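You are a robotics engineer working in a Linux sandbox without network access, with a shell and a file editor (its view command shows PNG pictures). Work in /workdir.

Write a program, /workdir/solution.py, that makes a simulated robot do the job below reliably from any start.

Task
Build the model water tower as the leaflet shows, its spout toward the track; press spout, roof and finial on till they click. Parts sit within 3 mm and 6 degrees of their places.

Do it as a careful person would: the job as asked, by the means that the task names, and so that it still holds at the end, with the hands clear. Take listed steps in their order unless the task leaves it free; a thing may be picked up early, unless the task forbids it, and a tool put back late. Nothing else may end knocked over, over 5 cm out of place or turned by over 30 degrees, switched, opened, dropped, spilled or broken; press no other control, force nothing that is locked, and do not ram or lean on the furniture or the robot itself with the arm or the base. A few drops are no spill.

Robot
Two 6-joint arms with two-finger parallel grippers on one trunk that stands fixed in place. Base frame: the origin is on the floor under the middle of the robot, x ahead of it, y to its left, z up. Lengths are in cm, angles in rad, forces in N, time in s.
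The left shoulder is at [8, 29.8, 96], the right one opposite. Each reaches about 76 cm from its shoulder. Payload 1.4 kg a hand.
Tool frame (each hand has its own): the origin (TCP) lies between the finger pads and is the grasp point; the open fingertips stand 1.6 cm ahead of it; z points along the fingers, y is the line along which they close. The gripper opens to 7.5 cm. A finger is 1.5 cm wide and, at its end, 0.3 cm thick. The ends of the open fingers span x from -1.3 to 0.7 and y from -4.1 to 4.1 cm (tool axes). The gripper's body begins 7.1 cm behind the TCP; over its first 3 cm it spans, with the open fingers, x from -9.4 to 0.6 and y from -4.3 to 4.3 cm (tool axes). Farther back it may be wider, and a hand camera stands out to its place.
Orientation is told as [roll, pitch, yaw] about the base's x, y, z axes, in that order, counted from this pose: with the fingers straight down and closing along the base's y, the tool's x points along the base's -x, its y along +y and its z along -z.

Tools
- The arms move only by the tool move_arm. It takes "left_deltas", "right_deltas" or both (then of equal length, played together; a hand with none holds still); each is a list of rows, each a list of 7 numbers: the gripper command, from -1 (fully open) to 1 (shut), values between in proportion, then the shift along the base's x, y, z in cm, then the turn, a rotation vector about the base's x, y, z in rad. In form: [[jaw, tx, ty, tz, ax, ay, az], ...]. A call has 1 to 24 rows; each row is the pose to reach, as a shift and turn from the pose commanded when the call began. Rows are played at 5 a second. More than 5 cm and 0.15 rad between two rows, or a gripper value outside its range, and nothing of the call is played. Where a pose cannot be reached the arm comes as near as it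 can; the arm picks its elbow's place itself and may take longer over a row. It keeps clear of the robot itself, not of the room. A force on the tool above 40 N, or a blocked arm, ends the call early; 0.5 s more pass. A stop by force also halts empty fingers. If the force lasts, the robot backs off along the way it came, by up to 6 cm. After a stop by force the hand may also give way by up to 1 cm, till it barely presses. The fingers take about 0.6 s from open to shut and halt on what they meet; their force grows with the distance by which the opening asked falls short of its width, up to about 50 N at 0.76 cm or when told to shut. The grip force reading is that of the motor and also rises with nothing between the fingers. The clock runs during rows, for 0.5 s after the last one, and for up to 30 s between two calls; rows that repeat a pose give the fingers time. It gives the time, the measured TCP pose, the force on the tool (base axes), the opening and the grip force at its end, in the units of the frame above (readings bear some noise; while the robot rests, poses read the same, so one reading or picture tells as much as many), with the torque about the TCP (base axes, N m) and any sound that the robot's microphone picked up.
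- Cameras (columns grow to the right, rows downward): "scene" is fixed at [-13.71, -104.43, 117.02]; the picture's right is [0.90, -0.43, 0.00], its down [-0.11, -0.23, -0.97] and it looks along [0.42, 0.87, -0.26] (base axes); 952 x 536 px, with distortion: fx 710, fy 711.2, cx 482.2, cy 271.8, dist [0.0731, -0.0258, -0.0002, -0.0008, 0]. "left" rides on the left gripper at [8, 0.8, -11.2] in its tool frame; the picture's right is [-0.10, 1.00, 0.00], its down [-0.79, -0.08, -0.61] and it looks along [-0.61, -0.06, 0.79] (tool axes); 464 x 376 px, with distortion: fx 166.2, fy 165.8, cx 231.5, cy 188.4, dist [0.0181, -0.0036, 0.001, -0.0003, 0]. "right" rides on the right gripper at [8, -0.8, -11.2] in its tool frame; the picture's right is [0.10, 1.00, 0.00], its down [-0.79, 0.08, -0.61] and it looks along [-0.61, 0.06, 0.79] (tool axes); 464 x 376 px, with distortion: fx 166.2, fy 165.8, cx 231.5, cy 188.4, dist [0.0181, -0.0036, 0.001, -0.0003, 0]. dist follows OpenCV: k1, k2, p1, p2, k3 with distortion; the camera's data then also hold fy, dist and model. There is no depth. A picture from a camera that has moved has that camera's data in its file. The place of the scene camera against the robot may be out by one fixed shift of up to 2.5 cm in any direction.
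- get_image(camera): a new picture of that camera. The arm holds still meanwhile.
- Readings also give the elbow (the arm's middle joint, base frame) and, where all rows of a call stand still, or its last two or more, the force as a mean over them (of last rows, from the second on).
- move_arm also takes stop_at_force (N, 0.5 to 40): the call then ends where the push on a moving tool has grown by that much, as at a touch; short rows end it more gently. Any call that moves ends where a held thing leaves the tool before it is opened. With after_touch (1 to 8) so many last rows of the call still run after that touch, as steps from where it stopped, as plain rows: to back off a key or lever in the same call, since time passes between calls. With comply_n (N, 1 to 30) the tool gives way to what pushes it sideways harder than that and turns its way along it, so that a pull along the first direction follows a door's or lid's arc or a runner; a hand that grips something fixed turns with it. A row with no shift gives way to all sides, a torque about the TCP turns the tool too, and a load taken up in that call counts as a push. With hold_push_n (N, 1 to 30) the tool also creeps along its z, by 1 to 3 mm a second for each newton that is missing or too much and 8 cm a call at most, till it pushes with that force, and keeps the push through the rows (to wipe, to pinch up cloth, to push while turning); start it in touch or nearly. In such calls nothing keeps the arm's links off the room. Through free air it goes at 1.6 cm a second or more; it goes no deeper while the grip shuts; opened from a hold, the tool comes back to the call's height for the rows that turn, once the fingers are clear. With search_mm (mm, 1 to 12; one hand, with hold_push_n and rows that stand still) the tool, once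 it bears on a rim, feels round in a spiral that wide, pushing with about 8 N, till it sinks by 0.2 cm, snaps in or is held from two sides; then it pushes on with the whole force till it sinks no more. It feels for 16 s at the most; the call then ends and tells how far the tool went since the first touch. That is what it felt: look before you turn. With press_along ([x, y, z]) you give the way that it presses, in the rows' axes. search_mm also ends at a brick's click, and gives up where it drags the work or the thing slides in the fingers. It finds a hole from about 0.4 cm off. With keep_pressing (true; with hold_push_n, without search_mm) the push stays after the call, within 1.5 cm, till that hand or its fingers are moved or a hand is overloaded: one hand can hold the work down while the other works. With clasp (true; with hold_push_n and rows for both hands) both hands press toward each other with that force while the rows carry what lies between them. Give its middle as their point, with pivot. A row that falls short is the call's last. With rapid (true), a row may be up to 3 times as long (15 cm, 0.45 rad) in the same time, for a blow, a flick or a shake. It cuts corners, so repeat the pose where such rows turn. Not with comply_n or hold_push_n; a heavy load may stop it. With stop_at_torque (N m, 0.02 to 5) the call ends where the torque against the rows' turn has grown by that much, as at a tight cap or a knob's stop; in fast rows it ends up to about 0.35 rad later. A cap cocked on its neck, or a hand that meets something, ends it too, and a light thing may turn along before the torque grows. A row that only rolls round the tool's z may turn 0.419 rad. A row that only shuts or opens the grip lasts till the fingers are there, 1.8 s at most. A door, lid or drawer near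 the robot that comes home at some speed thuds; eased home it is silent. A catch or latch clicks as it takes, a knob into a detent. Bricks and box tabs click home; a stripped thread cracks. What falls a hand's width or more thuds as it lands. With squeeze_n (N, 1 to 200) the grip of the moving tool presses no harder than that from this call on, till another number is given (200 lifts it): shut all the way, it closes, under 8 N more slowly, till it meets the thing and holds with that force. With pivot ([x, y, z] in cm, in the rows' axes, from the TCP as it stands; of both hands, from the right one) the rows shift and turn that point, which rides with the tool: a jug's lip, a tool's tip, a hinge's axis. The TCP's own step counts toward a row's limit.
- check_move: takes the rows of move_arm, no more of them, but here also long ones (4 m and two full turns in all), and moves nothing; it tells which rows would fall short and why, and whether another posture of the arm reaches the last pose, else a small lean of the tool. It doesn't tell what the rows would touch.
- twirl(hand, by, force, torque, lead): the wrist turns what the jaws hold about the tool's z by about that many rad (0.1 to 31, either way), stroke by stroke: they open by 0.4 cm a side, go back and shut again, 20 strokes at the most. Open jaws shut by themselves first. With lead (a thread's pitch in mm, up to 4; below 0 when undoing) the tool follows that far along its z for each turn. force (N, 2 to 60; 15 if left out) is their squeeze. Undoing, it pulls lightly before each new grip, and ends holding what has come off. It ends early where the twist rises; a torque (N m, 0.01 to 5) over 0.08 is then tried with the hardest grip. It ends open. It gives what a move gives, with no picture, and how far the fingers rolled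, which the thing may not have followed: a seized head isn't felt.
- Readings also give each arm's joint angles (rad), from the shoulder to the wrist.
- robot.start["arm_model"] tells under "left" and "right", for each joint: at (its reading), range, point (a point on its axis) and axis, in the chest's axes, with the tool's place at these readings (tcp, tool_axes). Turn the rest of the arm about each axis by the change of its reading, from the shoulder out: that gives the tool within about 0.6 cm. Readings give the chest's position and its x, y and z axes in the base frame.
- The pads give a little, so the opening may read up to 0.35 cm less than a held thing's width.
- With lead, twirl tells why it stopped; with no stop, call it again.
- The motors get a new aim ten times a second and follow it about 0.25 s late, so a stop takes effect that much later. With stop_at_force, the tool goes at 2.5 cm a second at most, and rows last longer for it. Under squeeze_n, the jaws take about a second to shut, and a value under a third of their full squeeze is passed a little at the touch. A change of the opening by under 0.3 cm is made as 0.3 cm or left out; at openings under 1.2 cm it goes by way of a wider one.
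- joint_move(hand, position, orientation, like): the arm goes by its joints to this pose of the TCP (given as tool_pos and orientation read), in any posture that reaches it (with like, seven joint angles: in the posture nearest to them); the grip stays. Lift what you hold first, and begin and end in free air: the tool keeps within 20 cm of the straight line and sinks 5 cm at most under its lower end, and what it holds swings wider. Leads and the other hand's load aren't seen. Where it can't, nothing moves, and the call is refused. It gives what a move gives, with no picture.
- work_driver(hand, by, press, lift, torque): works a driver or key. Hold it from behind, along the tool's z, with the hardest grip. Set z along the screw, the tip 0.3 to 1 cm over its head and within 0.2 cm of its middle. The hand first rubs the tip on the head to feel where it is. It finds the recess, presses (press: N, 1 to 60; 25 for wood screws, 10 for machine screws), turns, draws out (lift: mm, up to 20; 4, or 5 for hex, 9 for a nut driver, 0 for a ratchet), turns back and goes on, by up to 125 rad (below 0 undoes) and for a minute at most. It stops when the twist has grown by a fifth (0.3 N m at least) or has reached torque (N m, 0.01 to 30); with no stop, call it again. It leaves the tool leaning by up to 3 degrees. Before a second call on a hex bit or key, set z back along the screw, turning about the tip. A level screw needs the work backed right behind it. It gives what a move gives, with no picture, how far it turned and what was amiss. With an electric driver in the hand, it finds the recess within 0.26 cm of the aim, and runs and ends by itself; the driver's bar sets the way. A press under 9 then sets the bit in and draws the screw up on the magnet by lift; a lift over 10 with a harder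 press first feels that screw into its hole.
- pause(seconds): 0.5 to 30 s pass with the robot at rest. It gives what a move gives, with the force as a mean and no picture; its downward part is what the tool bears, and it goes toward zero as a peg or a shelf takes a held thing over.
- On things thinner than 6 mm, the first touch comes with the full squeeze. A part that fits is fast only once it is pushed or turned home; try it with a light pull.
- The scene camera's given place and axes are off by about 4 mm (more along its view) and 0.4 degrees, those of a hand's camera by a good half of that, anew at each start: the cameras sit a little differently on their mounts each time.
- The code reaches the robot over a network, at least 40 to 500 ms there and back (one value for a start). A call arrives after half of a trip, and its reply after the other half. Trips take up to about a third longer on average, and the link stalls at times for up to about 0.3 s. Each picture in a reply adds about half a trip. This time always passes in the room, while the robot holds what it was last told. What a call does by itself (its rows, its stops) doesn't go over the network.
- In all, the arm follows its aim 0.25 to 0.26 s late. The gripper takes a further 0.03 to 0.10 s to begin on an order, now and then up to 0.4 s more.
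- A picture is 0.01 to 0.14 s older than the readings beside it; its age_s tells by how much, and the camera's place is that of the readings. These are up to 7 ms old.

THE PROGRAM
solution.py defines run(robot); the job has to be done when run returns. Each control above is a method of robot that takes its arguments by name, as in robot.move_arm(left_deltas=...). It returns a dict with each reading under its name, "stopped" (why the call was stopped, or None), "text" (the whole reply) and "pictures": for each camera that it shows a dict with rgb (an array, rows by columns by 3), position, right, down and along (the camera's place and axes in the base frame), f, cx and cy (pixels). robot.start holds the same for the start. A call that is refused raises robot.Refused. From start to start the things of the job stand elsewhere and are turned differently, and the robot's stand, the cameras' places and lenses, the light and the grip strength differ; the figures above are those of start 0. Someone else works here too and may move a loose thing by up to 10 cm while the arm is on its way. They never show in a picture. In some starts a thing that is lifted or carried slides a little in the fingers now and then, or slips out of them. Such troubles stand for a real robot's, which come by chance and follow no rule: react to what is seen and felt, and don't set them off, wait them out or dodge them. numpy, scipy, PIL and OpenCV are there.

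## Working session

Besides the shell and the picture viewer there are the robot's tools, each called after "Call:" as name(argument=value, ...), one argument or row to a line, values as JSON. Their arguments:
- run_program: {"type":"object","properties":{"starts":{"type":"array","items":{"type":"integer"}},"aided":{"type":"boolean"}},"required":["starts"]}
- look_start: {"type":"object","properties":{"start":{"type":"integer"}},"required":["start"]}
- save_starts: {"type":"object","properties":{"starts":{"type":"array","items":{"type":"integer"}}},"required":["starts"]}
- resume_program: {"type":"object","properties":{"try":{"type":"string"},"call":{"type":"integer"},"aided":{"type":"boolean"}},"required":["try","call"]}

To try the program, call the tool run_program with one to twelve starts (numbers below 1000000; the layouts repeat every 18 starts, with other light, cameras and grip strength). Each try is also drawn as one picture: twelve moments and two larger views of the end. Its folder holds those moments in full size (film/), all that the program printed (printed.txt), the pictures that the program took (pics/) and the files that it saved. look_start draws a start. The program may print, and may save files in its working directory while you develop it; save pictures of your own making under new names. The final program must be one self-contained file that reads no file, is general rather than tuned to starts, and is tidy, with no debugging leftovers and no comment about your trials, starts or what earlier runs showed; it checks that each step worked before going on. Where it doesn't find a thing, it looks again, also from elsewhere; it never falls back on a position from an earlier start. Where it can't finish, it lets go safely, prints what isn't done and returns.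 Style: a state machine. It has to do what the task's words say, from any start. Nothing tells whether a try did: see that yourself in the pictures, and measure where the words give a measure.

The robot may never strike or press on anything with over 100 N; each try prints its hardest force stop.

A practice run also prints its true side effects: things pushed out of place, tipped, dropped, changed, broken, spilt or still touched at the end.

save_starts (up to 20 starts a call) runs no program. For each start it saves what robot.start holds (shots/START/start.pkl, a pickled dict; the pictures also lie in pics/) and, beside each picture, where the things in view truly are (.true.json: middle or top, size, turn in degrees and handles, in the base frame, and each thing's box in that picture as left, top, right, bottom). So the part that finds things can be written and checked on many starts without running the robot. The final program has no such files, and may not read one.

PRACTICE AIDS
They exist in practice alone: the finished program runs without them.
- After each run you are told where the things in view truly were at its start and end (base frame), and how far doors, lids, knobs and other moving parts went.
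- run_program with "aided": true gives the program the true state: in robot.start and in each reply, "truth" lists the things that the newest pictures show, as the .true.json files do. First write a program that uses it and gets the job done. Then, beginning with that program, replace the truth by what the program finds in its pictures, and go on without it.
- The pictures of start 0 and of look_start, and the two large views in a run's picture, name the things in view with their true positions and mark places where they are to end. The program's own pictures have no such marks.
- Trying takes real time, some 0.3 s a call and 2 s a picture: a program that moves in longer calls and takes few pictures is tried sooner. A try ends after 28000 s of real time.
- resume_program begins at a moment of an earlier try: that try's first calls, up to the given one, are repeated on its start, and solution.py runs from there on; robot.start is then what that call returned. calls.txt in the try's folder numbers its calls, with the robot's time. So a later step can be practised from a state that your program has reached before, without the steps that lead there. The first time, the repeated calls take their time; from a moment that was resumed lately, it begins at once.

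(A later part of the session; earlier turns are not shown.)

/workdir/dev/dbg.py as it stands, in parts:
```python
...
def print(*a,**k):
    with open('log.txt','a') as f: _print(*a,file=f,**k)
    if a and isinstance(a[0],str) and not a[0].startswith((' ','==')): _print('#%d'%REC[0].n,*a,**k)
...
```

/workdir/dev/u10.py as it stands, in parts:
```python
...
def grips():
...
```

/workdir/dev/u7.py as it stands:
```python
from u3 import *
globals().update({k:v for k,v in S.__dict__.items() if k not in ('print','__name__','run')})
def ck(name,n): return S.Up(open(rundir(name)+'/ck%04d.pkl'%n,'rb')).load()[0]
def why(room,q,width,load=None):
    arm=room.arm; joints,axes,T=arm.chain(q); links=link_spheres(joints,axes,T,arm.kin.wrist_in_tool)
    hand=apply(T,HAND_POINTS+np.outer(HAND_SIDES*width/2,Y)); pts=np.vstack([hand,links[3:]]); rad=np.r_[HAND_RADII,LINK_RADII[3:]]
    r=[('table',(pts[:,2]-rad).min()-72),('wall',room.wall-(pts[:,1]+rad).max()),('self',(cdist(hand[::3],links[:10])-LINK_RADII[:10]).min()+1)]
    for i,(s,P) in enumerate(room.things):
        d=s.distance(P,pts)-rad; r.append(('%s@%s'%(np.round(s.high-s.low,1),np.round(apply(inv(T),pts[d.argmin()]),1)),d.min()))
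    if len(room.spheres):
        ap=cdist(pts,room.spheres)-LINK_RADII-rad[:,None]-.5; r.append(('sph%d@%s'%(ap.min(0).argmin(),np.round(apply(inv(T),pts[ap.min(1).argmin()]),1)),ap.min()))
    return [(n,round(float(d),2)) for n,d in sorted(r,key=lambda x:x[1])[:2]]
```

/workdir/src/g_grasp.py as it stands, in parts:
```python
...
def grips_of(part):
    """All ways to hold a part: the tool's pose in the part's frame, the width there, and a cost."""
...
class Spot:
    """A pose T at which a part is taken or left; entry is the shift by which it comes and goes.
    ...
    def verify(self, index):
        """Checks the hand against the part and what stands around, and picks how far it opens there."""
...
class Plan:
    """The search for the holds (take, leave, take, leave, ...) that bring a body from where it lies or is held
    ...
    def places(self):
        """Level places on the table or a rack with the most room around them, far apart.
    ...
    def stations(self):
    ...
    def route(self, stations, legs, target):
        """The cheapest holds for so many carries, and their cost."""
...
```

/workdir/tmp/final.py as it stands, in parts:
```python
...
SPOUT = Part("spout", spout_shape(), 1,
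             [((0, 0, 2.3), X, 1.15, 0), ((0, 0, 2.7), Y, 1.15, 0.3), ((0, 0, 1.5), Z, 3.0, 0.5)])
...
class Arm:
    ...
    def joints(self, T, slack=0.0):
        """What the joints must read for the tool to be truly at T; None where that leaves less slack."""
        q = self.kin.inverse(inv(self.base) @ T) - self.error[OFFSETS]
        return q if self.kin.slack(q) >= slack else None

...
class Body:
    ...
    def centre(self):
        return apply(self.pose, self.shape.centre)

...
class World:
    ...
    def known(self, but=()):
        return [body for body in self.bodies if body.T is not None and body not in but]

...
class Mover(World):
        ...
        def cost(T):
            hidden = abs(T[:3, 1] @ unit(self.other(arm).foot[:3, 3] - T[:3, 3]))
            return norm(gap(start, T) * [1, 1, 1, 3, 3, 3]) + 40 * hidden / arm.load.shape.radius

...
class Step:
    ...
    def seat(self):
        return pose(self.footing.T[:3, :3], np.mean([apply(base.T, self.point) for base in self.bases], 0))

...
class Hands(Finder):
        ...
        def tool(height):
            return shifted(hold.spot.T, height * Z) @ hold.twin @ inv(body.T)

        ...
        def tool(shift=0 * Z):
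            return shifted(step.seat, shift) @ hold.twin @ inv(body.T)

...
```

```bash
cd /workdir && cat src/d_parts.py && sed -n 1,140p src/f_move.py
```

```text
from c_view import *
from functools import lru_cache

# ----------------------------------------------------------------------------
# The kit. A part's frame has its origin under its middle and z up as it is built in;
# the footing's lies on its top under the tower, with the track toward -y.
# ----------------------------------------------------------------------------
CONCRETE, SHADOW, BALLAST = (207, 196, 178), (70, 65, 57), (125, 114, 100)
BOARD, PINE, BROWN = (170, 134, 96), (222, 188, 139), (116, 90, 73)
CREAM, DECK, RED, DARK_RED = (250, 236, 195), (164, 141, 114), (178, 84, 68), (51, 21, 17)
SLATE, WHITE, BLACK, STEEL = (119, 119, 122), (250, 243, 228), (80, 76, 74), (195, 188, 178)
BENT_HEIGHT = 6.93


def at(x=0.0, y=0.0, z=0.0, yaw=0.0):
    return pose(rot(Z * yaw), [x, y, z])


def footing_shape():
    s = Shape(0.3).box(15.0, (-9.8, 6.2), (-1.97, 0), CONCRETE)
    s.pocket(0, -7.62, 0, 14.9, 4.24, BALLAST, 0).line(np.array([-7.4, -5.5, 0]), np.array([7.4, -5.5, 0]))
    for y, wide, long in ((-2.1, 5.26, 0.86), (2.1, 5.26, 0.86), (0, 2.06, 2.06), (3.7, 2.06, 0.86)):
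        s.pocket(0, y, 0, wide, long, SHADOW)
    return s.done()


def trestle_rack_shape():
    s = Shape(0.6).box(19.0, 22.0, (0, 0.6), BOARD)
    return s.box((-8.5, -0.5), 18.0, (0.6, 1.6), PINE).box((3, 8), (3, 7), (0.6, 1.6), PINE).done()


def tank_rack_shape():
    s = Shape(0.6).box(19.0, 22.0, (0, 0.6), BOARD)
    for y in (-8.5, -3.0):
        s.box((-7.8, -3.2), (y - 0.3, y + 0.3), (0.6, 1.6), PINE)
    return s.lathe([(0.25, 0.6), (0.25, 1.5)], STEEL, at(1.9, -3.9), 0).done()


def leaflet_shape():
    sheet = [[x, y, z] for x in (-21, 21) for y, z in ((0, 0.15), (0.25, 0), (17.0, 26.5), (17.25, 26.35))]
    return Shape(1.0).solid(np.array(sheet), WHITE).done()


def casing_shape():
    return Shape(0.25).box(2.0, 2.0, (0, 6.9), CREAM).done()


def bent_shape():
    s = Shape(0.25).box(5.2, 0.8, (0, 1.25), BROWN).box(5.2, 0.8, (6.33, 6.93), BROWN)
    s.box(0.54, 0.8, (1.25, 6.33), BROWN)
    for side in (-1, 1):
        s.box((2.1 * side - 0.27, 2.1 * side + 0.27), 0.8, (1.25, 6.33), BROWN)
        s.lathe([(0.19, 6.93), (0.19, 7.55)], BROWN, at(2.0 * side))
        s.rod([2.1 * side, 0, 1.25], [-2.1 * side, 0, 6.4], 0.1, BROWN, 0)
    return s.done()


def platform_shape():
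    s = Shape(0.25).box(5.8, (-4.6, 3.1), (0, 0.78), DECK).lathe([(0.5, 0.78), (0.5, 1.5)], DECK)
    s.box(0.44, (-4.12, -3.68), (0.78, 1.65), BLACK)
    for x, y in ((-2, -2.1), (-2, 2.1), (2, -2.1), (2, 2.1)):
        s.bore(x, y, 0.78, 0.25, SHADOW)
    return s.done()


def spout_shape():
    s = Shape(0.2).box(1.15, 1.15, (0, 3.0), BLACK)
    s.rod([0, -0.5, 1.31], [0, -3.09, 2.95], 0.21, STEEL)
    return s.rod([0, -3.09, 2.95], [0, -3.5, 2.5], 0.21, STEEL).done()


def tank_shape():
    return Shape(0.25).lathe([(2.8, 0), (2.8, 4.96)], RED).bore(0, 0, 4.96, 2.49, DARK_RED).done()


def roof_shape():
    s = Shape(0.25).lathe([(2.4, 0), (2.4, 0.7)], SLATE).lathe([(2.95, 0.7), (2.95, 1.48), (0.35, 3.04)], SLATE)
    return s.lathe([(0.3, 3.04), (0.3, 3.5)], SLATE).done()


def finial_shape():
    s = Shape(0.15).lathe([(0.65, 0), (0.65, 1.22)], WHITE)
    return s.lathe([(0.23, 1.22), (0.44, 1.8), (0.05, 2.36)], WHITE, rims=False).done()


def ladder_shape():
    s = Shape(0.3, 0.8).box(2.0, 0.8, (0, 1.0), WHITE)
    for side in (-1, 1):
        s.box((0.72 * side - 0.125, 0.72 * side + 0.125), 0.3, (1.0, 12.8), WHITE)
    return s.done()


def resting_poses(shape, twins):
    """The poses in which a shape can lie on level ground with its middle over the origin,
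    each with the tilt that it takes to tip it over; the steadiest first."""
    hull, middle = ConvexHull(shape.vertices), shape.skin(shape.radius / 10).mean(0)
    found = []
    for plane in hull.equations:
        down = plane[:3]
        if all(max(twin[:3, :3] @ down @ -T[2, :3] for twin in twins) < 0.985 for T, _ in found):
            R = turn_onto(down, -Z)
            points = (shape.vertices - middle) @ R.T
            height = -points[:, 2].min()
            foot = ConvexHull(points[points[:, 2] < 0.02 - height, :2])
            margin = math.atan2(-foot.equations[:, 2].max(), height)
            if margin > 0.04:
                found.append((pose(R, height * Z - R @ middle), margin))
    return sorted(found, key=lambda rest: -rest[1])


class Part:
    """A kind of thing: its shape, the turns about z that leave it the same, and where it can be pinched.

    A pinch is a point, the axis along which the fingers close, the width there and a cost.
    """

    def __init__(self, name, shape, folds=1, pinches=(), faces_robot=False):
        self.name, self.shape, self.pinches, self.faces_robot = name, shape, pinches, faces_robot
        self.round = folds > 4
        self.twins = [at(yaw=2 * np.pi * i / folds) for i in range(folds)]
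        self.skin = shape.skin(min(0.6, shape.radius / 4) if pinches else 5)
        self.fine_skin = shape.skin(0.2) if pinches else None
        self.rests = resting_poses(shape, self.twins) if pinches else [(at(z=-shape.low[2]), 1.0)]
        self.speckles = shape.speckle(120 if pinches else 500)

    def alike(self, A, B, within=0.2):
        """Whether it lies about the same way at both poses."""
        near = norm(apply(A - B, self.shape.centre)) < 0.2 * self.shape.radius + within
        return near and min(norm(gap(A, B @ twin)[3:]) for twin in self.twins) < 0.3


ROUND = 24
FOOTING = Part("footing", footing_shape())
TRESTLE_RACK = Part("trestle rack", trestle_rack_shape(), faces_robot=True)
TANK_RACK = Part("tank rack", tank_rack_shape(), faces_robot=True)
LEAFLET = Part("leaflet", leaflet_shape(), faces_robot=True)
CASING = Part("frost casing", casing_shape(), 4,
              [((0, 0, z), axis, 2.0, cost) for z, cost in ((5.7, 0), (3.9, 0.5), (1.5, 1.5)) for axis in (X, Y)])
BENT = Part("bent", bent_shape(), 2,
            [((0, 0, 6.6), X, 5.2, 0), ((0, 0, 6.45), Y, 0.8, 0.3), ((0, 0, 4.0), X, 4.74, 0.6)])
PLATFORM = Part("platform", platform_shape(), 1,
                [((0, y, 0.5), X, 5.8, cost) for y, cost in ((-0.6, 0), (0.9, 0.3), (-2.0, 0.3))]
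                + [((0, 0, 1.25), rot(Z * turn) @ X, 1.0, 1.0) for turn in np.arange(6) * np.pi / 6])
SPOUT = Part("spout", spout_shape(), 1,
             [((0, 0, 2.3), X, 1.15, 0), ((0, 0, 2.7), Y, 1.15, 0.3), ((0, 0, 1.5), Z, 3.0, 0.5)])
TANK = Part("tank", tank_shape(), ROUND, [((0, 0, 3.8), X, 5.6, 0), ((0, 0, 2.48), Z, 4.96, 2.0)])
ROOF = Part("roof", roof_shape(), ROUND, [((0, 0, 1.15), X, 5.9, 0)])
FINIAL = Part("finial", finial_shape(), ROUND,
              [((0, 0, 0.8), X, 1.3, 0), ((0, 0, 1.8), X, 0.88, 2.5), ((0, 0, 1.18), Z, 2.36, 2.5)])
LADDER = Part("ladder", ladder_shape(), 2,
              [((0, 0, z), X, 1.7, cost) for z, cost in ((12.2, 0), (9.0, 0.1), (5.0, 0.3))]
              + [((0.6, 0, z), Y, 0.3, 1.0) for z in (12.2, 9.5, 5.0)])
RACK_SLOTS = [(BENT, at(-4.5, 5, 0.8)), (BENT, at(-4.5, -5, 0.8)), (LADDER, at(5.5, 5, 0.8))]

# ----------------------------------------------------------------------------
# The gripper, in the tool's frame
# ----------------------------------------------------------------------------
OPEN = 7.5
GRIPPER_GREY = (64, 64, 66)
FINGER_SECTIONS = [(1.51, -0.56, 0.0, 0.26), (-1.14, -2.78, 0.04, 0.735), (-2.85, -4.65, 0.15, 1.45),
                   (-4.6, -9.3, 0.3, 3.2), (-6.0, -9.3, 0.3, 3.2)]  # z, back x, inner y, outer y


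def add_finger(shape, side, width):
    cuts = [np.array([[x, side * (width / 2 + y), z] for y in (inner, outer) for x in (0.62, back)])
            for z, back, inner, outer in FINGER_SECTIONS]
    for a, b in zip(cuts, cuts[1:]):
        shape.solid(np.vstack([a, b]), GRIPPER_GREY, 0)
    for a, b in zip(cuts[:2], cuts[1:3]):
        shape.line(a[1], b[1])
        shape.line(a[2], b[2])
    shape.line(cuts[0][0], cuts[0][1])
    shape.line(cuts[0][0], cuts[0][2])
    return shape


def add_palm(shape):
    shape.box((-9.4, 0.7), 8.8, (-8.2, -4.7), GRIPPER_GREY, 0)
    return shape.lathe([(2.8, -20), (2.8, -8.2)], GRIPPER_GREY, at(-4.4), 0)


def add_camera(shape):
    shape.box((-2, 8), 1.6, (-12.2, -11.2), GRIPPER_GREY, 0)
    return shape.box((7.6, 9.9), 3.2, (-12.9, -10.6), GRIPPER_GREY, 0)


@lru_cache(maxsize=200)
def hand_shape(width, camera=False):
    shape = add_palm(add_finger(add_finger(Shape(0.25), 1, width), -1, width))
    return (add_camera(shape) if camera else shape).done()


def hand_skin():
    """Points on the shut gripper, and the side (-1, 0, 1) that each moves to as it opens."""
    finger = add_finger(Shape(1), 1, 0).done()
    fine, coarse = finger.skin(0.45), finger.skin(1.5)
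    one = np.vstack([fine[fine[:, 2] > -1.5], coarse[coarse[:, 2] <= -1.5]])
    palm = add_camera(add_palm(Shape(1))).done().skin(2.2)
    points = np.vstack([one, one * [1, -1, 1], palm])
    sides = np.repeat([1, -1, 0], [len(one), len(one), len(palm)])
    return points, sides


def allowance(points):
    """How much room to leave around points of the gripper: the more, the farther they are from the fingertips."""
    return np.interp(-points[:, 2], [-1.5, 1.5, 5, 10], [0.05, 0.1, 0.4, 0.6])


HAND_POINTS, HAND_SIDES = hand_skin()
HAND_RADII = allowance(HAND_POINTS)
from e_world import *
import copy
import itertools
import re
from scipy.sparse.csgraph import dijkstra
from scipy.spatial.distance import cdist

# ----------------------------------------------------------------------------
# Keeping clear, and getting from one pose to another
# ----------------------------------------------------------------------------
ROBOT_PLATE = Shape(9).box((-20, 18.5), 84, (74, 85.5), BLACK, 0).done()
JOINT_SWEEP = np.array([40, 35, 30, 22, 18, 10])
LINK_RADII = np.array([4.4] * 6 + [4.2] * 6 + [3.8, 3.6, 4.1, 3.5])
ARMS_APART = 1.8


def link_spheres(points, axes, T, wrist_in_tool):
    """The middles of spheres that cover the upper arm, the forearm and the wrist."""
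    shoulder, elbow, pitch = points[1:4]
    crook = elbow + 4.5 * np.cross(unit(pitch - elbow), axes[1])
    wrist = apply(T, wrist_in_tool)
    motor = unit(points[4] - wrist)
    return np.vstack([np.linspace(shoulder, elbow, 6), np.linspace(crook, pitch, 6), wrist, (wrist + pitch) / 2,
                      wrist + 5.6 * motor, (wrist + pitch) / 2 + 4 * motor])


class Room:
    """What one arm has to keep clear of. With partner, that includes the other arm where it now stands.
    spikes are points on the slender parts, which could pass between the points of the gripper's body."""

    def __init__(self, world, arm, but=(), partner=True):
        other = world.other(arm)
        self.arm, self.wall, self.floor = arm, world.wall, TABLE_Z
        self.things = [(ROBOT_PLATE, np.eye(4))] + [(b.shape, b.pose) for b in world.known(but)
                                                    if not b.holder or (partner and b.holder is other)]
        self.spheres = np.zeros((0, 3))
        self.spikes = np.vstack([self.spheres] + [apply(b.T, b.part.skin) for b in world.known(but)
                                                  if b.part in (BENT, LADDER, SPOUT, FINIAL) and not b.holder])
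        if partner:
            self.add_arm(other, other.q, other.width)

    def add_arm(self, other, q, width):
        points, axes, T = other.chain(q)
        self.spheres = np.vstack([self.spheres, link_spheres(points, axes, T, other.kin.wrist_in_tool)])
        self.things.append((hand_shape(round(width, 1), True), T))

    def clearance(self, q, width, load=None):
        """The least distance of the arm at the joint readings q from anything; load is a part and its grip."""
        joints, axes, T = self.arm.chain(q)
        links = link_spheres(joints, axes, T, self.arm.kin.wrist_in_tool)
        local, radii = HAND_POINTS + np.outer(HAND_SIDES * width / 2, Y), HAND_RADII
        if load:
            local = np.vstack([local, apply(load[1], load[0].skin[::2])])
            radii = np.pad(radii, (0, len(local) - len(radii)), constant_values=0.1)
        hand = apply(T, local)
        points, radii = np.vstack([hand, links[3:]]), np.r_[radii, LINK_RADII[3:]]
        least = min((points[:, 2] - radii).min() - self.floor, self.wall - (points[:, 1] + radii).max())
        low, high = points.min(0) - 7, points.max(0) + 7
        for shape, place in self.things:
            middle = apply(place, shape.centre)
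            if (middle + shape.radius > low).all() and (middle - shape.radius < high).all():
                least = min(least, (shape.distance(place, points) - radii).min())
        spikes = apply(inv(T), self.spikes)
        spikes = spikes[(np.abs(spikes - [0, 0, -9]) < [13, 9, 6]).all(1)]
        if len(spikes):
            distances = hand_shape(round(width, 1), True).distance(np.eye(4), spikes)
            least = min(least, (distances - 0.8 * allowance(spikes)).min())
        least = min(least, (cdist(hand[::3], links[:10]) - LINK_RADII[:10]).min() + 1)
        if len(self.spheres):
            apart = cdist(points, self.spheres).reshape(len(points), -1, len(LINK_RADII)) - LINK_RADII
            least = min(least, (apart.min((1, 2)) - radii).min() - ARMS_APART)
        return float(least)

    def path(self, start, goal, width, load, rng):
        """Joint readings from start to goal, between which straight runs of the joints keep clear; else None.
        The harder the way is to find, the less room it has to leave."""
        arm, ends, nodes = self.arm, np.array([start, goal]), [start, goal]
        tools = [arm.chain(q)[2] for q in ends]
        room = lru_cache(maxsize=None)(lambda q: self.clearance(np.array(q), width, load))
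        least = np.array([min(0.6 * room(tuple(q)), room(tuple(q)) - 0.1) for q in ends])

        def free(q):
            away = np.linalg.norm((ends - q) * JOINT_SWEEP, axis=1)
            return room(tuple(q)) >= min(margin, (least + 0.055 * margin * away).min())

        def open_way(a, b):
            n = math.ceil(norm((b - a) * JOINT_SWEEP) / min(margin, 1.5)) + 1
            return all(free(q) for q in np.linspace(a, b, n + 1)[1:-1][rng.permutation(n - 1)])

        for effort, margin in ((0, 2.2), (20, 2.2), (60, 2.2), (60, 1.4), (150, 0.9)):
            vias = [shifted(backed(T, back), up * Z) for T in tools if not effort
                    for up, back in ((4, 0), (0, 4), (0, 9), (9, 0), (6, 6), (16, 0), (14, 8))]
            for i in range(effort):
                midway = arm.chain(start + (goal - start) * rng.uniform(-0.1, 1.1, 6))[2]
                for T, far in ((midway, 1), (backed(tools[i % 2], 2), rng.uniform(0.1, 1))):
                    vias.append(nudged(T, far * rng.normal([-2, 0, 10, 0, 0, 0], [6, 6, 6, 0.3, 0.3, 0.4])))
            nodes += [q for q in (arm.joints(T, 0.02) for T in vias) if q is not None and free(q)]
            cost = (cdist(nodes * JOINT_SWEEP, nodes * JOINT_SWEEP) + 6) ** (1.0 if effort < 50 else 1.3)
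            for _ in range(300):
                before, route = dijkstra(cost, indices=0, return_predecessors=True)[1], [1]
                if before[1] < 0:
                    break
                while route[0]:
                    route.insert(0, before[route[0]])
                blocked = next(((i, j) for i, j in zip(route, route[1:]) if not open_way(nodes[i], nodes[j])), None)
                if blocked is None:
                    return [nodes[i] for i in route]
                cost[blocked] = cost[blocked[::-1]] = 0


def backed(T, distance):
    return shifted(T, -distance * T[:3, 2])


def eased(at_share, fastest, n=1):
    """At least n poses along at_share(0..1), slow at both ends and with no step too long for a row."""
    while True:
        s = np.arange(n + 1) / n
        poses = [at_share(share) for share in 0.3 * s + 0.7 * s * s * (3 - 2 * s)]
        steps = np.array([gap(a, b) for a, b in zip(poses, poses[1:])])
        over = (np.linalg.norm(steps.reshape(-1, 2, 3), axis=2) / [fastest, 0.135]).max()
        if over <= 1:
            return poses[1:]
        n = max(n + 1, int(n * over * 0.9))


class Mover(World):
    """The world with the moves that go through free air."""

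    def __init__(self, robot):
        super().__init__(robot)
        self.wall = max(47.0, self.arms[0].tool[1, 3] + 8)

    def hear(self, arm, sound):
        """A sound was heard while the arm moved."""

    def send(self, arm, poses, **options):
        reply = arm.play(poses, **options)
        self.moved(arm)
        for sound in re.findall(r"\b(?:snap|pop)\b", reply["text"].partition("heard")[2]):
```

```bash
cd /workdir/dev && export OMP_NUM_THREADS=1 && ls ../runs/042_start143 | head -80 | tr '\n' ' '; cat > u12.py <<'E'
from u7 import *
w=ck(sys.argv[1],int(sys.argv[2])); st=w.steps[4]; b=next(b for b in w.parts if b.part is SPOUT)
print('seat',st.seat.round(2)); print([(x.name,x.centre.round(1)) for x in w.known()])
p=Plan(w,b,grips_of(SPOUT)); t=Spot(p,st.seat,0.05,st.entry)
idx=np.argwhere(np.isfinite(t.cost)); print(len(idx), len(p.grips))
for i in idx:
    i=tuple(int(x) for x in i); c=t.cost[i]; t.verify(i); T=t.tools[i[1:]]; arm=p.arms[i[0]]
    g=p.grips[i[1]]
    print(arm.name,p.widths[i[1]],'g',g[:3,3].round(1),'fing',g[:3,2].round(2),'toolx',T[:3,0].round(2),'c %.1f -> %.1f'%(c,t.cost[i]), why(p.rooms[i[0]],arm.joints(T,-1),p.widths[i[1]]+.6) if not np.isfinite(t.cost[i]) else '')
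E
python u12.py 042_143 227 | cut -c1-240 | head -150
```

```text
calls.txt ck0000.pkl ck0020.pkl ck0038.pkl ck0049.pkl ck0071.pkl ck0074.pkl ck0076.pkl ck0082.pkl ck0093.pkl ck0127.pkl ck0130.pkl ck0132.pkl ck0138.pkl ck0149.pkl ck0168.pkl ck0171.pkl ck0176.pkl ck0183.pkl ck0195.pkl ck0213.pkl ck0219.pkl ck0221.pkl ck0227.pkl ck0240.pkl ck0250.pkl ck0256.pkl ck0268.pkl ck0277.pkl ck0282.pkl ck0292.pkl ck0303.pkl ck0309.pkl ck0319.pkl ck0328.pkl ck0336.pkl ck0348.pkl ck0357.pkl ck0365.pkl ck0375.pkl ck0385.pkl ck0392.pkl ck0402.pkl ck0411.pkl ck0417.pkl film film.png log.txt o pics printed.txt solution.py truth.pkl seat [[-0.89 -0.46  0.   34.26]
 [ 0.46 -0.89  0.    9.15]
 [-0.    0.    1.   80.99]
 [ 0.    0.    0.    1.  ]]
[('footing', array([33.3,  7.3, 73. ])), ('trestle rack', array([ 32.6, -17.8,  72.8])), ('tank rack', array([32.7, 31.1, 72.8])), ('leaflet', array([64.8, -3.1, 85.2])), ('frost casing', array([32.5,  5.7, 76.7])), ('bent', array([33.4,  7
220 886
left 1.15 g [0.  0.4 2.8] fing [ 0.   -0.59 -0.81] toolx [-0.37 -0.72 -0.59] c 1.7 -> 1.7 
left 1.15 g [0.  0.7 3.3] fing [ 0.   -0.59 -0.81] toolx [-0.37 -0.72 -0.59] c 1.9 -> 1.9 
left 1.15 g [0.  0.9 3.5] fing [ 0.   -0.59 -0.81] toolx [-0.37 -0.72 -0.59] c 1.9 -> 1.9 
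left 1.15 g [0.  0.3 2.8] fing [ 0.   -0.5  -0.87] toolx [-0.4  -0.77 -0.5 ] c 0.8 -> 0.8 
left 1.15 g [0.  0.6 3.3] fing [ 0.   -0.5  -0.87] toolx [-0.4  -0.77 -0.5 ] c 0.9 -> 0.9 
left 1.15 g [0.  0.7 3.6] fing [ 0.   -0.5  -0.87] toolx [-0.4  -0.77 -0.5 ] c 0.9 -> 0.9 
left 1.15 g [0.  0.2 2.8] fing [ 0.   -0.41 -0.91] toolx [-0.42 -0.81 -0.41] c 0.4 -> 0.4 
left 1.15 g [0.  0.5 3.4] fing [ 0.   -0.41 -0.91] toolx [-0.42 -0.81 -0.41] c 0.4 -> 0.4 
left 1.15 g [0.  0.6 3.6] fing [ 0.   -0.41 -0.91] toolx [-0.42 -0.81 -0.41] c 0.4 -> 0.4 
left 1.15 g [0.  0.2 2.9] fing [ 0.   -0.31 -0.95] toolx [-0.44 -0.85 -0.31] c 0.1 -> 0.1 
left 1.15 g [0.  0.4 3.4] fing [ 0.   -0.31 -0.95] toolx [-0.44 -0.85 -0.31] c 0.1 -> 0.1 
left 1.15 g [0.  0.4 3.7] fing [ 0.   -0.31 -0.95] toolx [-0.44 -0.85 -0.31] c 0.1 -> 0.1 
left 1.15 g [0.  0.1 2.9] fing [ 0.   -0.21 -0.98] toolx [-0.45 -0.87 -0.21] c 0.0 -> 0.0 
left 1.15 g [0.  0.2 3.5] fing [ 0.   -0.21 -0.98] toolx [-0.45 -0.87 -0.21] c 0.0 -> 0.0 
left 1.15 g [0.  0.3 3.7] fing [ 0.   -0.21 -0.98] toolx [-0.45 -0.87 -0.21] c 0.0 -> 0.0 
left 1.15 g [0.  0.1 2.9] fing [ 0.   -0.1  -0.99] toolx [-0.46 -0.88 -0.1 ] c 0.0 -> 0.0 
left 1.15 g [0.  0.1 3.5] fing [ 0.   -0.1  -0.99] toolx [-0.46 -0.88 -0.1 ] c 0.0 -> 0.0 
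left 1.15 g [0.  0.2 3.7] fing [ 0.   -0.1  -0.99] toolx [-0.46 -0.88 -0.1 ] c 0.0 -> 0.0 
left 1.15 g [0.  0.  2.9] fing [ 0.  0. -1.] toolx [-0.46 -0.89  0.  ] c 0.0 -> 0.0 
left 1.15 g [0.  0.  3.5] fing [ 0.  0. -1.] toolx [-0.46 -0.89  0.  ] c 0.0 -> 0.0 
left 1.15 g [0.  0.  3.8] fing [ 0.  0. -1.] toolx [-0.46 -0.89  0.  ] c 0.0 -> 0.0 
left 1.15 g [ 0.  -0.1  2.9] fing [ 0.    0.1  -0.99] toolx [-0.46 -0.88  0.11] c 0.0 -> 0.0 
left 1.15 g [ 0.  -0.1  3.5] fing [ 0.    0.1  -0.99] toolx [-0.46 -0.88  0.11] c 0.0 -> 0.0 
left 1.15 g [ 0.  -0.2  3.7] fing [ 0.    0.1  -0.99] toolx [-0.46 -0.88  0.11] c 0.0 -> 0.0 
left 1.15 g [ 0.  -0.1  2.9] fing [ 0.    0.21 -0.98] toolx [-0.45 -0.87  0.21] c 0.0 -> 0.0 
left 1.15 g [ 0.  -0.2  3.5] fing [ 0.    0.21 -0.98] toolx [-0.45 -0.87  0.21] c 0.0 -> 0.0 
left 1.15 g [ 0.  -0.3  3.7] fing [ 0.    0.21 -0.98] toolx [-0.45 -0.87  0.21] c 0.0 -> 0.0 
left 1.15 g [ 0.  -0.2  2.9] fing [ 0.    0.31 -0.95] toolx [-0.44 -0.85  0.31] c 0.1 -> 0.1 
left 1.15 g [ 0.  -0.4  3.4] fing [ 0.    0.31 -0.95] toolx [-0.44 -0.85  0.31] c 0.1 -> 0.1 
left 1.15 g [ 0.  -0.4  3.7] fing [ 0.    0.31 -0.95] toolx [-0.44 -0.85  0.31] c 0.1 -> 0.1 
left 1.15 g [ 0.  -0.2  2.8] fing [ 0.    0.41 -0.91] toolx [-0.42 -0.81  0.41] c 0.1 -> 0.1 
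left 1.15 g [ 0.  -0.5  3.4] fing [ 0.    0.41 -0.91] toolx [-0.42 -0.81  0.41] c 0.1 -> 0.1 
left 1.15 g [ 0.  -0.6  3.6] fing [ 0.    0.41 -0.91] toolx [-0.42 -0.81  0.41] c 0.1 -> 0.1 
left 1.15 g [ 0.  -0.3  2.8] fing [ 0.    0.5  -0.87] toolx [-0.4  -0.77  0.5 ] c 0.2 -> 0.2 
left 1.15 g [ 0.  -0.6  3.3] fing [ 0.    0.5  -0.87] toolx [-0.4  -0.77  0.5 ] c 0.2 -> 0.2 
left 1.15 g [ 0.  -0.7  3.6] fing [ 0.    0.5  -0.87] toolx [-0.4  -0.77  0.5 ] c 0.2 -> 0.2 
left 1.15 g [ 0.  -0.4  2.8] fing [ 0.    0.59 -0.81] toolx [-0.37 -0.72  0.59] c 0.2 -> 0.2 
left 1.15 g [ 0.  -0.7  3.3] fing [ 0.    0.59 -0.81] toolx [-0.37 -0.72  0.59] c 0.2 -> 0.2 
left 1.15 g [ 0.  -0.9  3.5] fing [ 0.    0.59 -0.81] toolx [-0.37 -0.72  0.59] c 0.2 -> 0.2 
left 1.15 g [ 0.  -0.4  2.7] fing [ 0.    0.67 -0.74] toolx [-0.34 -0.66  0.67] c 0.3 -> 0.3 
left 1.15 g [ 0.  -0.8  3.2] fing [ 0.    0.67 -0.74] toolx [-0.34 -0.66  0.67] c 0.3 -> 0.3 
left 1.15 g [ 0.  -1.   3.4] fing [ 0.    0.67 -0.74] toolx [-0.34 -0.66  0.67] c 0.3 -> 0.3 
left 1.15 g [ 0.  -0.4  2.7] fing [ 0.    0.74 -0.67] toolx [-0.31 -0.59  0.74] c 0.4 -> 0.4 
left 1.15 g [ 0.  -0.9  3.1] fing [ 0.    0.74 -0.67] toolx [-0.31 -0.59  0.74] c 0.4 -> 0.4 
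left 1.15 g [ 0.  -1.1  3.3] fing [ 0.    0.74 -0.67] toolx [-0.31 -0.59  0.74] c 0.4 -> 0.4 
left 1.15 g [ 0.  -0.5  2.7] fing [ 0.    0.81 -0.59] toolx [-0.27 -0.52  0.81] c 0.5 -> 0.5 
left 1.15 g [ 0. -1.  3.] fing [ 0.    0.81 -0.59] toolx [-0.27 -0.52  0.81] c 0.6 -> 0.6 
left 1.15 g [ 0.  -1.2  3.2] fing [ 0.    0.81 -0.59] toolx [-0.27 -0.52  0.81] c 0.6 -> 0.6 
left 1.15 g [ 0.  -0.5  2.6] fing [ 0.    0.87 -0.5 ] toolx [-0.23 -0.44  0.87] c 1.0 -> 1.0 
left 1.15 g [ 0.  -1.   2.9] fing [ 0.    0.87 -0.5 ] toolx [-0.23 -0.44  0.87] c 1.2 -> 1.2 
left 1.15 g [ 0.  -1.3  3. ] fing [ 0.    0.87 -0.5 ] toolx [-0.23 -0.44  0.87] c 1.2 -> 1.2 
left 1.15 g [ 0.  -0.5  2.5] fing [ 0.    0.91 -0.41] toolx [-0.19 -0.36  0.91] c 1.9 -> 1.9 
left 1.15 g [ 0.  -1.1  2.8] fing [ 0.    0.91 -0.41] toolx [-0.19 -0.36  0.91] c 2.3 -> 2.3 
left 1.15 g [ 0.  -1.3  2.9] fing [ 0.    0.91 -0.41] toolx [-0.19 -0.36  0.91] c 2.5 -> 2.5 
left 1.15 g [ 0.  -0.4  2.7] fing [ 0.    0.74 -0.67] toolx [ 0.31  0.59 -0.74] c 1.1 -> 1.1 
left 1.15 g [ 0.  -0.9  3.1] fing [ 0.    0.74 -0.67] toolx [ 0.31  0.59 -0.74] c 1.2 -> 1.2 
left 1.15 g [ 0.  -1.1  3.3] fing [ 0.    0.74 -0.67] toolx [ 0.31  0.59 -0.74] c 1.3 -> 1.3 
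left 1.15 g [ 0.  -0.4  2.7] fing [ 0.    0.67 -0.74] toolx [ 0.34  0.66 -0.67] c 0.6 -> 0.6 
left 1.15 g [ 0.  -0.8  3.2] fing [ 0.    0.67 -0.74] toolx [ 0.34  0.66 -0.67] c 0.6 -> 0.6 
left 1.15 g [ 0.  -1.   3.4] fing [ 0.    0.67 -0.74] toolx [ 0.34  0.66 -0.67] c 0.7 -> 0.7 
left 1.15 g [ 0.  -0.4  2.8] fing [ 0.    0.59 -0.81] toolx [ 0.37  0.72 -0.59] c 0.2 -> 0.2 
left 1.15 g [ 0.  -0.7  3.3] fing [ 0.    0.59 -0.81] toolx [ 0.37  0.72 -0.59] c 0.2 -> 0.2 
left 1.15 g [ 0.  -0.9  3.5] fing [ 0.    0.59 -0.81] toolx [ 0.37  0.72 -0.59] c 0.2 -> 0.2 
left 1.15 g [ 0.  -0.3  2.8] fing [ 0.    0.5  -0.87] toolx [ 0.4   0.77 -0.5 ] c 0.2 -> 0.2 
left 1.15 g [ 0.  -0.6  3.3] fing [ 0.    0.5  -0.87] toolx [ 0.4   0.77 -0.5 ] c 0.2 -> 0.2 
left 1.15 g [ 0.  -0.7  3.6] fing [ 0.    0.5  -0.87] toolx [ 0.4   0.77 -0.5 ] c 0.2 -> 0.2 
left 1.15 g [ 0.  -0.2  2.8] fing [ 0.    0.41 -0.91] toolx [ 0.42  0.81 -0.41] c 0.1 -> 0.1 
left 1.15 g [ 0.  -0.5  3.4] fing [ 0.    0.41 -0.91] toolx [ 0.42  0.81 -0.41] c 0.1 -> 0.1 
left 1.15 g [ 0.  -0.6  3.6] fing [ 0.    0.41 -0.91] toolx [ 0.42  0.81 -0.41] c 0.1 -> 0.1 
left 1.15 g [ 0.  -0.2  2.9] fing [ 0.    0.31 -0.95] toolx [ 0.44  0.85 -0.31] c 0.1 -> 0.1 
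left 1.15 g [ 0.  -0.4  3.4] fing [ 0.    0.31 -0.95] toolx [ 0.44  0.85 -0.31] c 0.1 -> 0.1 
left 1.15 g [ 0.  -0.4  3.7] fing [ 0.    0.31 -0.95] toolx [ 0.44  0.85 -0.31] c 0.1 -> 0.1 
left 1.15 g [ 0.  -0.1  2.9] fing [ 0.    0.21 -0.98] toolx [ 0.45  0.87 -0.21] c 0.0 -> 0.0 
left 1.15 g [ 0.  -0.2  3.5] fing [ 0.    0.21 -0.98] toolx [ 0.45  0.87 -0.21] c 0.0 -> 0.0 
left 1.15 g [ 0.  -0.3  3.7] fing [ 0.    0.21 -0.98] toolx [ 0.45  0.87 -0.21] c 0.0 -> 0.0 
left 1.15 g [ 0.  -0.1  2.9] fing [ 0.    0.1  -0.99] toolx [ 0.46  0.88 -0.11] c 0.0 -> 0.0 
left 1.15 g [ 0.  -0.1  3.5] fing [ 0.    0.1  -0.99] toolx [ 0.46  0.88 -0.11] c 0.0 -> 0.0 
left 1.15 g [ 0.  -0.2  3.7] fing [ 0.    0.1  -0.99] toolx [ 0.46  0.88 -0.11] c 0.0 -> 0.0 
left 1.15 g [0.  0.  2.9] fing [ 0.  0. -1.] toolx [ 0.46  0.89 -0.  ] c 0.0 -> 0.0 
left 1.15 g [0.  0.  3.5] fing [ 0.  0. -1.] toolx [ 0.46  0.89 -0.  ] c 0.0 -> 0.0 
left 1.15 g [0.  0.  3.8] fing [ 0.  0. -1.] toolx [ 0.46  0.89 -0.  ] c 0.0 -> 0.0 
left 1.15 g [0.  0.1 2.9] fing [ 0.   -0.1  -0.99] toolx [0.46 0.88 0.1 ] c 0.0 -> 0.0 
left 1.15 g [0.  0.1 3.5] fing [ 0.   -0.1  -0.99] toolx [0.46 0.88 0.1 ] c 0.0 -> 0.0 
left 1.15 g [0.  0.2 3.7] fing [ 0.   -0.1  -0.99] toolx [0.46 0.88 0.1 ] c 0.0 -> 0.0 
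left 1.15 g [0.  0.1 2.9] fing [ 0.   -0.21 -0.98] toolx [0.45 0.87 0.21] c 0.0 -> 0.0 
left 1.15 g [0.  0.2 3.5] fing [ 0.   -0.21 -0.98] toolx [0.45 0.87 0.21] c 0.0 -> 0.0 
left 1.15 g [0.  0.3 3.7] fing [ 0.   -0.21 -0.98] toolx [0.45 0.87 0.21] c 0.0 -> 0.0 
left 1.15 g [0.  0.2 2.9] fing [ 0.   -0.31 -0.95] toolx [0.44 0.85 0.31] c 0.1 -> 0.1 
left 1.15 g [0.  0.4 3.4] fing [ 0.   -0.31 -0.95] toolx [0.44 0.85 0.31] c 0.1 -> 0.1 
left 1.15 g [0.  0.4 3.7] fing [ 0.   -0.31 -0.95] toolx [0.44 0.85 0.31] c 0.1 -> 0.1 
left 1.15 g [0.  0.2 2.8] fing [ 0.   -0.41 -0.91] toolx [0.42 0.81 0.41] c 0.1 -> 0.1 
left 1.15 g [0.  0.5 3.4] fing [ 0.   -0.41 -0.91] toolx [0.42 0.81 0.41] c 0.1 -> 0.1 
left 1.15 g [0.  0.6 3.6] fing [ 0.   -0.41 -0.91] toolx [0.42 0.81 0.41] c 0.1 -> 0.1 
left 1.15 g [0.  0.3 2.8] fing [ 0.   -0.5  -0.87] toolx [0.4  0.77 0.5 ] c 0.3 -> 0.3 
left 1.15 g [0.  0.6 3.3] fing [ 0.   -0.5  -0.87] toolx [0.4  0.77 0.5 ] c 0.4 -> 0.4 
left 1.15 g [0.  0.7 3.6] fing [ 0.   -0.5  -0.87] toolx [0.4  0.77 0.5 ] c 0.4 -> 0.4 
left 1.15 g [0.  0.4 2.8] fing [ 0.   -0.59 -0.81] toolx [0.37 0.72 0.59] c 0.7 -> 0.7 
left 1.15 g [0.  0.7 3.3] fing [ 0.   -0.59 -0.81] toolx [0.37 0.72 0.59] c 0.8 -> 0.8 
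left 1.15 g [0.  0.9 3.5] fing [ 0.   -0.59 -0.81] toolx [0.37 0.72 0.59] c 0.9 -> 0.9 
left 1.15 g [0.  0.4 2.7] fing [ 0.   -0.67 -0.74] toolx [0.34 0.66 0.67] c 1.2 -> 1.2 
left 1.15 g [0.  0.8 3.2] fing [ 0.   -0.67 -0.74] toolx [0.34 0.66 0.67] c 1.5 -> 1.5 
left 1.15 g [0.  1.  3.4] fing [ 0.   -0.67 -0.74] toolx [0.34 0.66 0.67] c 1.7 -> 1.7 
left 1.15 g [0.5 0.  3. ] fing [-0.87  0.   -0.5 ] toolx [-0.44  0.23 -0.87] c 1.8 -> inf [('[38.5 84.  11.5]@[  9.9  -1.6 -12.9]', -0.37), ('[5.8 7.7 1.6]@[ 0.6 -0.9  1.5]', 0.79)]
left 1.15 g [1.  0.  3.3] fing [-0.87  0.   -0.5 ] toolx [-0.44  0.23 -0.87] c 2.0 -> inf [('[38.5 84.  11.5]@[  9.9  -1.6 -12.9]', -0.83), ('[5.8 7.7 1.6]@[ 0.6 -0.9  1.5]', 1.09)]
left 1.15 g [1.3 0.  3.4] fing [-0.87  0.   -0.5 ] toolx [-0.44  0.23 -0.87] c 2.0 -> inf [('[38.5 84.  11.5]@[  9.9  -1.6 -12.9]', -1.02), ('[5.8 7.7 1.6]@[ 0.6 -0.9  1.5]', 1.22)]
left 1.15 g [1.  0.  3.4] fing [-0.81  0.   -0.59] toolx [-0.52  0.27 -0.81] c 1.0 -> inf [('[38.5 84.  11.5]@[  9.9  -1.6 -12.9]', -0.89), ('[5.8 7.7 1.6]@[ 0.6 -0.9  1.5]', 1.1)]
left 1.15 g [1.2 0.  3.6] fing [-0.81  0.   -0.59] toolx [-0.52  0.27 -0.81] c 1.0 -> inf [('[38.5 84.  11.5]@[  9.9  -1.6 -12.9]', -1.07), ('[5.8 7.7 1.6]@[ 0.6 -0.9  1.5]', 1.25)]
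left 1.15 g [0.9 0.  3.5] fing [-0.74  0.   -0.67] toolx [-0.6   0.31 -0.74] c 0.4 -> inf [('[38.5 84.  11.5]@[  9.9  -1.6 -12.9]', -0.33), ('[5.8 7.7 1.6]@[ 0.6 -0.9  1.5]', 1.11)]
left 1.15 g [1.1 0.  3.7] fing [-0.74  0.   -0.67] toolx [-0.6   0.31 -0.74] c 0.4 -> inf [('[38.5 84.  11.5]@[  9.9  -1.6 -12.9]', -0.17), ('[5.8 7.7 1.6]@[ 0.6 -0.9  1.5]', 1.28)]
left 1.15 g [0.8 0.  3.6] fing [-0.67  0.   -0.74] toolx [-0.66  0.34 -0.67] c 0.3 -> 1.6 
left 1.15 g [1.  0.  3.8] fing [-0.67  0.   -0.74] toolx [-0.66  0.34 -0.67] c 0.3 -> 1.3 
left 1.15 g [0.7 0.  3.7] fing [-0.59  0.   -0.81] toolx [-0.72  0.37 -0.59] c 0.2 -> 1.4 
left 1.15 g [0.9 0.  3.9] fing [-0.59  0.   -0.81] toolx [-0.72  0.37 -0.59] c 0.2 -> 1.1 
left 1.15 g [0.6 0.  3.7] fing [-0.5   0.   -0.87] toolx [-0.77  0.4  -0.5 ] c 0.2 -> 1.3 
left 1.15 g [0.7 0.  4. ] fing [-0.5   0.   -0.87] toolx [-0.77  0.4  -0.5 ] c 0.2 -> 0.9 
left 1.15 g [0.5 0.  3.8] fing [-0.41  0.   -0.91] toolx [-0.81  0.42 -0.41] c 0.1 -> 1.1 
left 1.15 g [0.6 0.  4. ] fing [-0.41  0.   -0.91] toolx [-0.81  0.42 -0.41] c 0.1 -> 0.8 
left 1.15 g [0.4 0.  3.8] fing [-0.31  0.   -0.95] toolx [-0.85  0.44 -0.31] c 0.1 -> 1.1 
left 1.15 g [0.4 0.  4.1] fing [-0.31  0.   -0.95] toolx [-0.85  0.44 -0.31] c 0.1 -> 0.7 
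left 1.15 g [0.2 0.  3.9] fing [-0.21  0.   -0.98] toolx [-0.87  0.45 -0.21] c 0.0 -> 1.0 
left 1.15 g [0.3 0.  4.1] fing [-0.21  0.   -0.98] toolx [-0.87  0.45 -0.21] c 0.0 -> 0.6 
left 1.15 g [0.1 0.  3.9] fing [-0.1   0.   -0.99] toolx [-0.88  0.46 -0.1 ] c 0.0 -> 1.0 
left 1.15 g [0.2 0.  4.1] fing [-0.1   0.   -0.99] toolx [-0.88  0.46 -0.1 ] c 0.0 -> 0.6 
left 1.15 g [0.  0.  3.9] fing [ 0.  0. -1.] toolx [-0.89  0.46 -0.  ] c 0.0 -> 1.0 
left 1.15 g [0.  0.  4.2] fing [ 0.  0. -1.] toolx [-0.89  0.46 -0.  ] c 0.0 -> 0.6 
left 1.15 g [-0.1  0.   3.9] fing [ 0.1   0.   -0.99] toolx [-0.88  0.46  0.1 ] c 0.4 -> 1.4 
left 1.15 g [-0.2  0.   4.1] fing [ 0.1   0.   -0.99] toolx [-0.88  0.46  0.1 ] c 0.4 -> 1.0 
left 1.15 g [-0.2  0.   3.9] fing [ 0.21  0.   -0.98] toolx [-0.87  0.45  0.21] c 1.9 -> 2.9 
right 1.15 g [0.  0.6 2.5] fing [ 0.   -0.95 -0.31] toolx [-0.14 -0.28 -0.95] c 0.9 -> 0.9 
right 1.15 g [0.  1.1 2.7] fing [ 0.   -0.95 -0.31] toolx [-0.14 -0.28 -0.95] c 0.9 -> 0.9 
right 1.15 g [0.  1.4 2.7] fing [ 0.   -0.95 -0.31] toolx [-0.14 -0.28 -0.95] c 0.9 -> 0.9 
right 1.15 g [0.  0.5 2.5] fing [ 0.   -0.91 -0.41] toolx [-0.19 -0.36 -0.91] c 0.8 -> 0.8 
right 1.15 g [0.  1.1 2.8] fing [ 0.   -0.91 -0.41] toolx [-0.19 -0.36 -0.91] c 0.8 -> 0.8 
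right 1.15 g [0.  1.3 2.9] fing [ 0.   -0.91 -0.41] toolx [-0.19 -0.36 -0.91] c 0.8 -> 0.8 
right 1.15 g [0.  0.5 2.6] fing [ 0.   -0.87 -0.5 ] toolx [-0.23 -0.44 -0.87] c 0.7 -> 0.7 
right 1.15 g [0.  1.  2.9] fing [ 0.   -0.87 -0.5 ] toolx [-0.23 -0.44 -0.87] c 0.7 -> 0.7 
right 1.15 g [0.  1.3 3. ] fing [ 0.   -0.87 -0.5 ] toolx [-0.23 -0.44 -0.87] c 0.7 -> 0.7 
right 1.15 g [0.  0.5 2.7] fing [ 0.   -0.81 -0.59] toolx [-0.27 -0.52 -0.81] c 0.5 -> 0.5 
right 1.15 g [0. 1. 3.] fing [ 0.   -0.81 -0.59] toolx [-0.27 -0.52 -0.81] c 0.5 -> 0.5 
right 1.15 g [0.  1.2 3.2] fing [ 0.   -0.81 -0.59] toolx [-0.27 -0.52 -0.81] c 0.5 -> 0.5 
right 1.15 g [0.  0.4 2.7] fing [ 0.   -0.74 -0.67] toolx [-0.31 -0.6  -0.74] c 0.4 -> 0.4 
right 1.15 g [0.  0.9 3.1] fing [ 0.   -0.74 -0.67] toolx [-0.31 -0.6  -0.74] c 0.4 -> 0.4 
right 1.15 g [0.  1.1 3.3] fing [ 0.   -0.74 -0.67] toolx [-0.31 -0.6  -0.74] c 0.4 -> 0.4 
right 1.15 g [0.  0.4 2.7] fing [ 0.   -0.67 -0.74] toolx [-0.34 -0.66 -0.67] c 0.3 -> 0.3 
```

```bash
cd /workdir/dev && export OMP_NUM_THREADS=1 && cat > u12.py <<'E'
from u7 import *
import time
w=ck(sys.argv[1],int(sys.argv[2])); st=w.steps[4]; b=next(b for b in w.parts if b.part is SPOUT)
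print('pose',b.T.round(2))
p=Plan(w,b,grips_of(SPOUT)); t=p.source
idx=np.argwhere(np.isfinite(t.cost)); print(len(idx), len(p.grips))
for i in idx:
    i=tuple(int(x) for x in i); c=t.cost[i]; t.verify(i); T=t.tools[i[1:]]; arm=p.arms[i[0]]
    g=p.grips[i[1]]
    if np.isfinite(t.cost[i]) and p.widths[i[1]]<2 : print(arm.name,p.widths[i[1]],'g',g[:3,3].round(1),'fing',g[:3,2].round(2),'toolx',T[:3,0].round(2),'c %.1f -> %.1f'%(c,t.cost[i]))
print('places',p.places()); print('rests',[(r[:3,:3][2].round(2),round(m,2)) for r,m in SPOUT.rests])
p=Plan(w,b,grips_of(SPOUT))
target=Spot(p,st.seat,0.05,st.entry); S_=p.stations(); print(len(S_))
for legs in (1,2,3,4):
    t0=time.time(); h,c=p.route(S_ if legs>1 else [],legs,target); print(legs,c,time.time()-t0, sum(len(s.openings) for s in S_+[target,p.source]))
    for x in h or []: print('   ',x.arm.name,x.width,x.tool[:3,3].round(1),x.tool[:3,2].round(2),x.spot.T[2,:3].round(2))
E
python u12.py 042_143 227 | cut -c1-240 | tail -70; python u12.py 042_143 256 | cut -c1-240 | tail -70
```

```text
pose [[ 0.01 -0.18 -0.98 28.69]
 [-0.02  0.98 -0.18 25.64]
 [ 1.    0.02  0.   73.21]
 [ 0.    0.    0.    1.  ]]
118 886
left 1.15 g [1.4 0.  2.5] fing [-0.99  0.    0.1 ] toolx [-0.98 -0.18  0.11] c 0.0 -> 3.7
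places [array([49.239,  0.068, 72.   ]), array([ 46.739, -10.932,  72.   ]), array([49.739, 11.068, 72.   ]), array([47.739, 22.068, 72.   ])]
rests [(array([ 0., -1.,  0.]), 0.49), (array([-0.  , -0.04, -1.  ]), 0.32), (array([0.  , 0.65, 0.76]), 0.32), (array([1., 0., 0.]), 0.18), (array([-1.,  0.,  0.]), 0.18), (array([0., 0., 1.]), 0.06)]
288
1 inf 0.020010709762573242 10
2 inf 1.817519187927246 167
3 inf 4.318607568740845 527
4 inf 0.008710384368896484 527
pose [[-0.01  0.53 -0.85 51.79]
 [ 0.    0.85  0.53 10.42]
 [ 1.    0.   -0.01 72.59]
 [ 0.    0.    0.    1.  ]]
42 886
left 1.15 g [1.2 0.  3.6] fing [-0.81  0.   -0.59] toolx [-0.68  0.43 -0.59] c 0.2 -> 3.8
left 1.15 g [1.3 0.  3.4] fing [-0.87  0.   -0.5 ] toolx [-0.73  0.46 -0.51] c 0.2 -> 3.6
left 1.15 g [1.3 0.  3.3] fing [-0.91  0.   -0.41] toolx [-0.77  0.48 -0.41] c 0.1 -> 1.5
left 1.15 g [1.4 0.  3.1] fing [-0.95  0.   -0.31] toolx [-0.8   0.5  -0.32] c 0.1 -> 1.4
left 1.15 g [1.2 0.  2.9] fing [-0.98  0.   -0.21] toolx [-0.83  0.52 -0.22] c 0.0 -> 3.8
left 1.15 g [1.4 0.  3. ] fing [-0.98  0.   -0.21] toolx [-0.83  0.52 -0.22] c 0.0 -> 1.4
left 1.15 g [1.2 0.  2.8] fing [-0.99  0.   -0.1 ] toolx [-0.84  0.53 -0.11] c 0.0 -> 3.8
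left 1.15 g [1.4 0.  2.9] fing [-0.99  0.   -0.1 ] toolx [-0.84  0.53 -0.11] c 0.0 -> 1.4
places [array([49.208,  0.09 , 72.   ]), array([ 46.708, -10.91 ,  72.   ]), array([49.708, 11.09 , 72.   ]), array([48.208, 22.09 , 72.   ])]
rests [(array([ 0., -1.,  0.]), 0.49), (array([-0.  , -0.04, -1.  ]), 0.32), (array([0.  , 0.65, 0.76]), 0.32), (array([1., 0., 0.]), 0.18), (array([-1.,  0.,  0.]), 0.18), (array([0., 0., 1.]), 0.06)]
288
1 inf 7.843971252441406e-05 0
2 inf 1.8957982063293457 171
3 inf 0.26547813415527344 211
4 inf 0.007999658584594727 211
```

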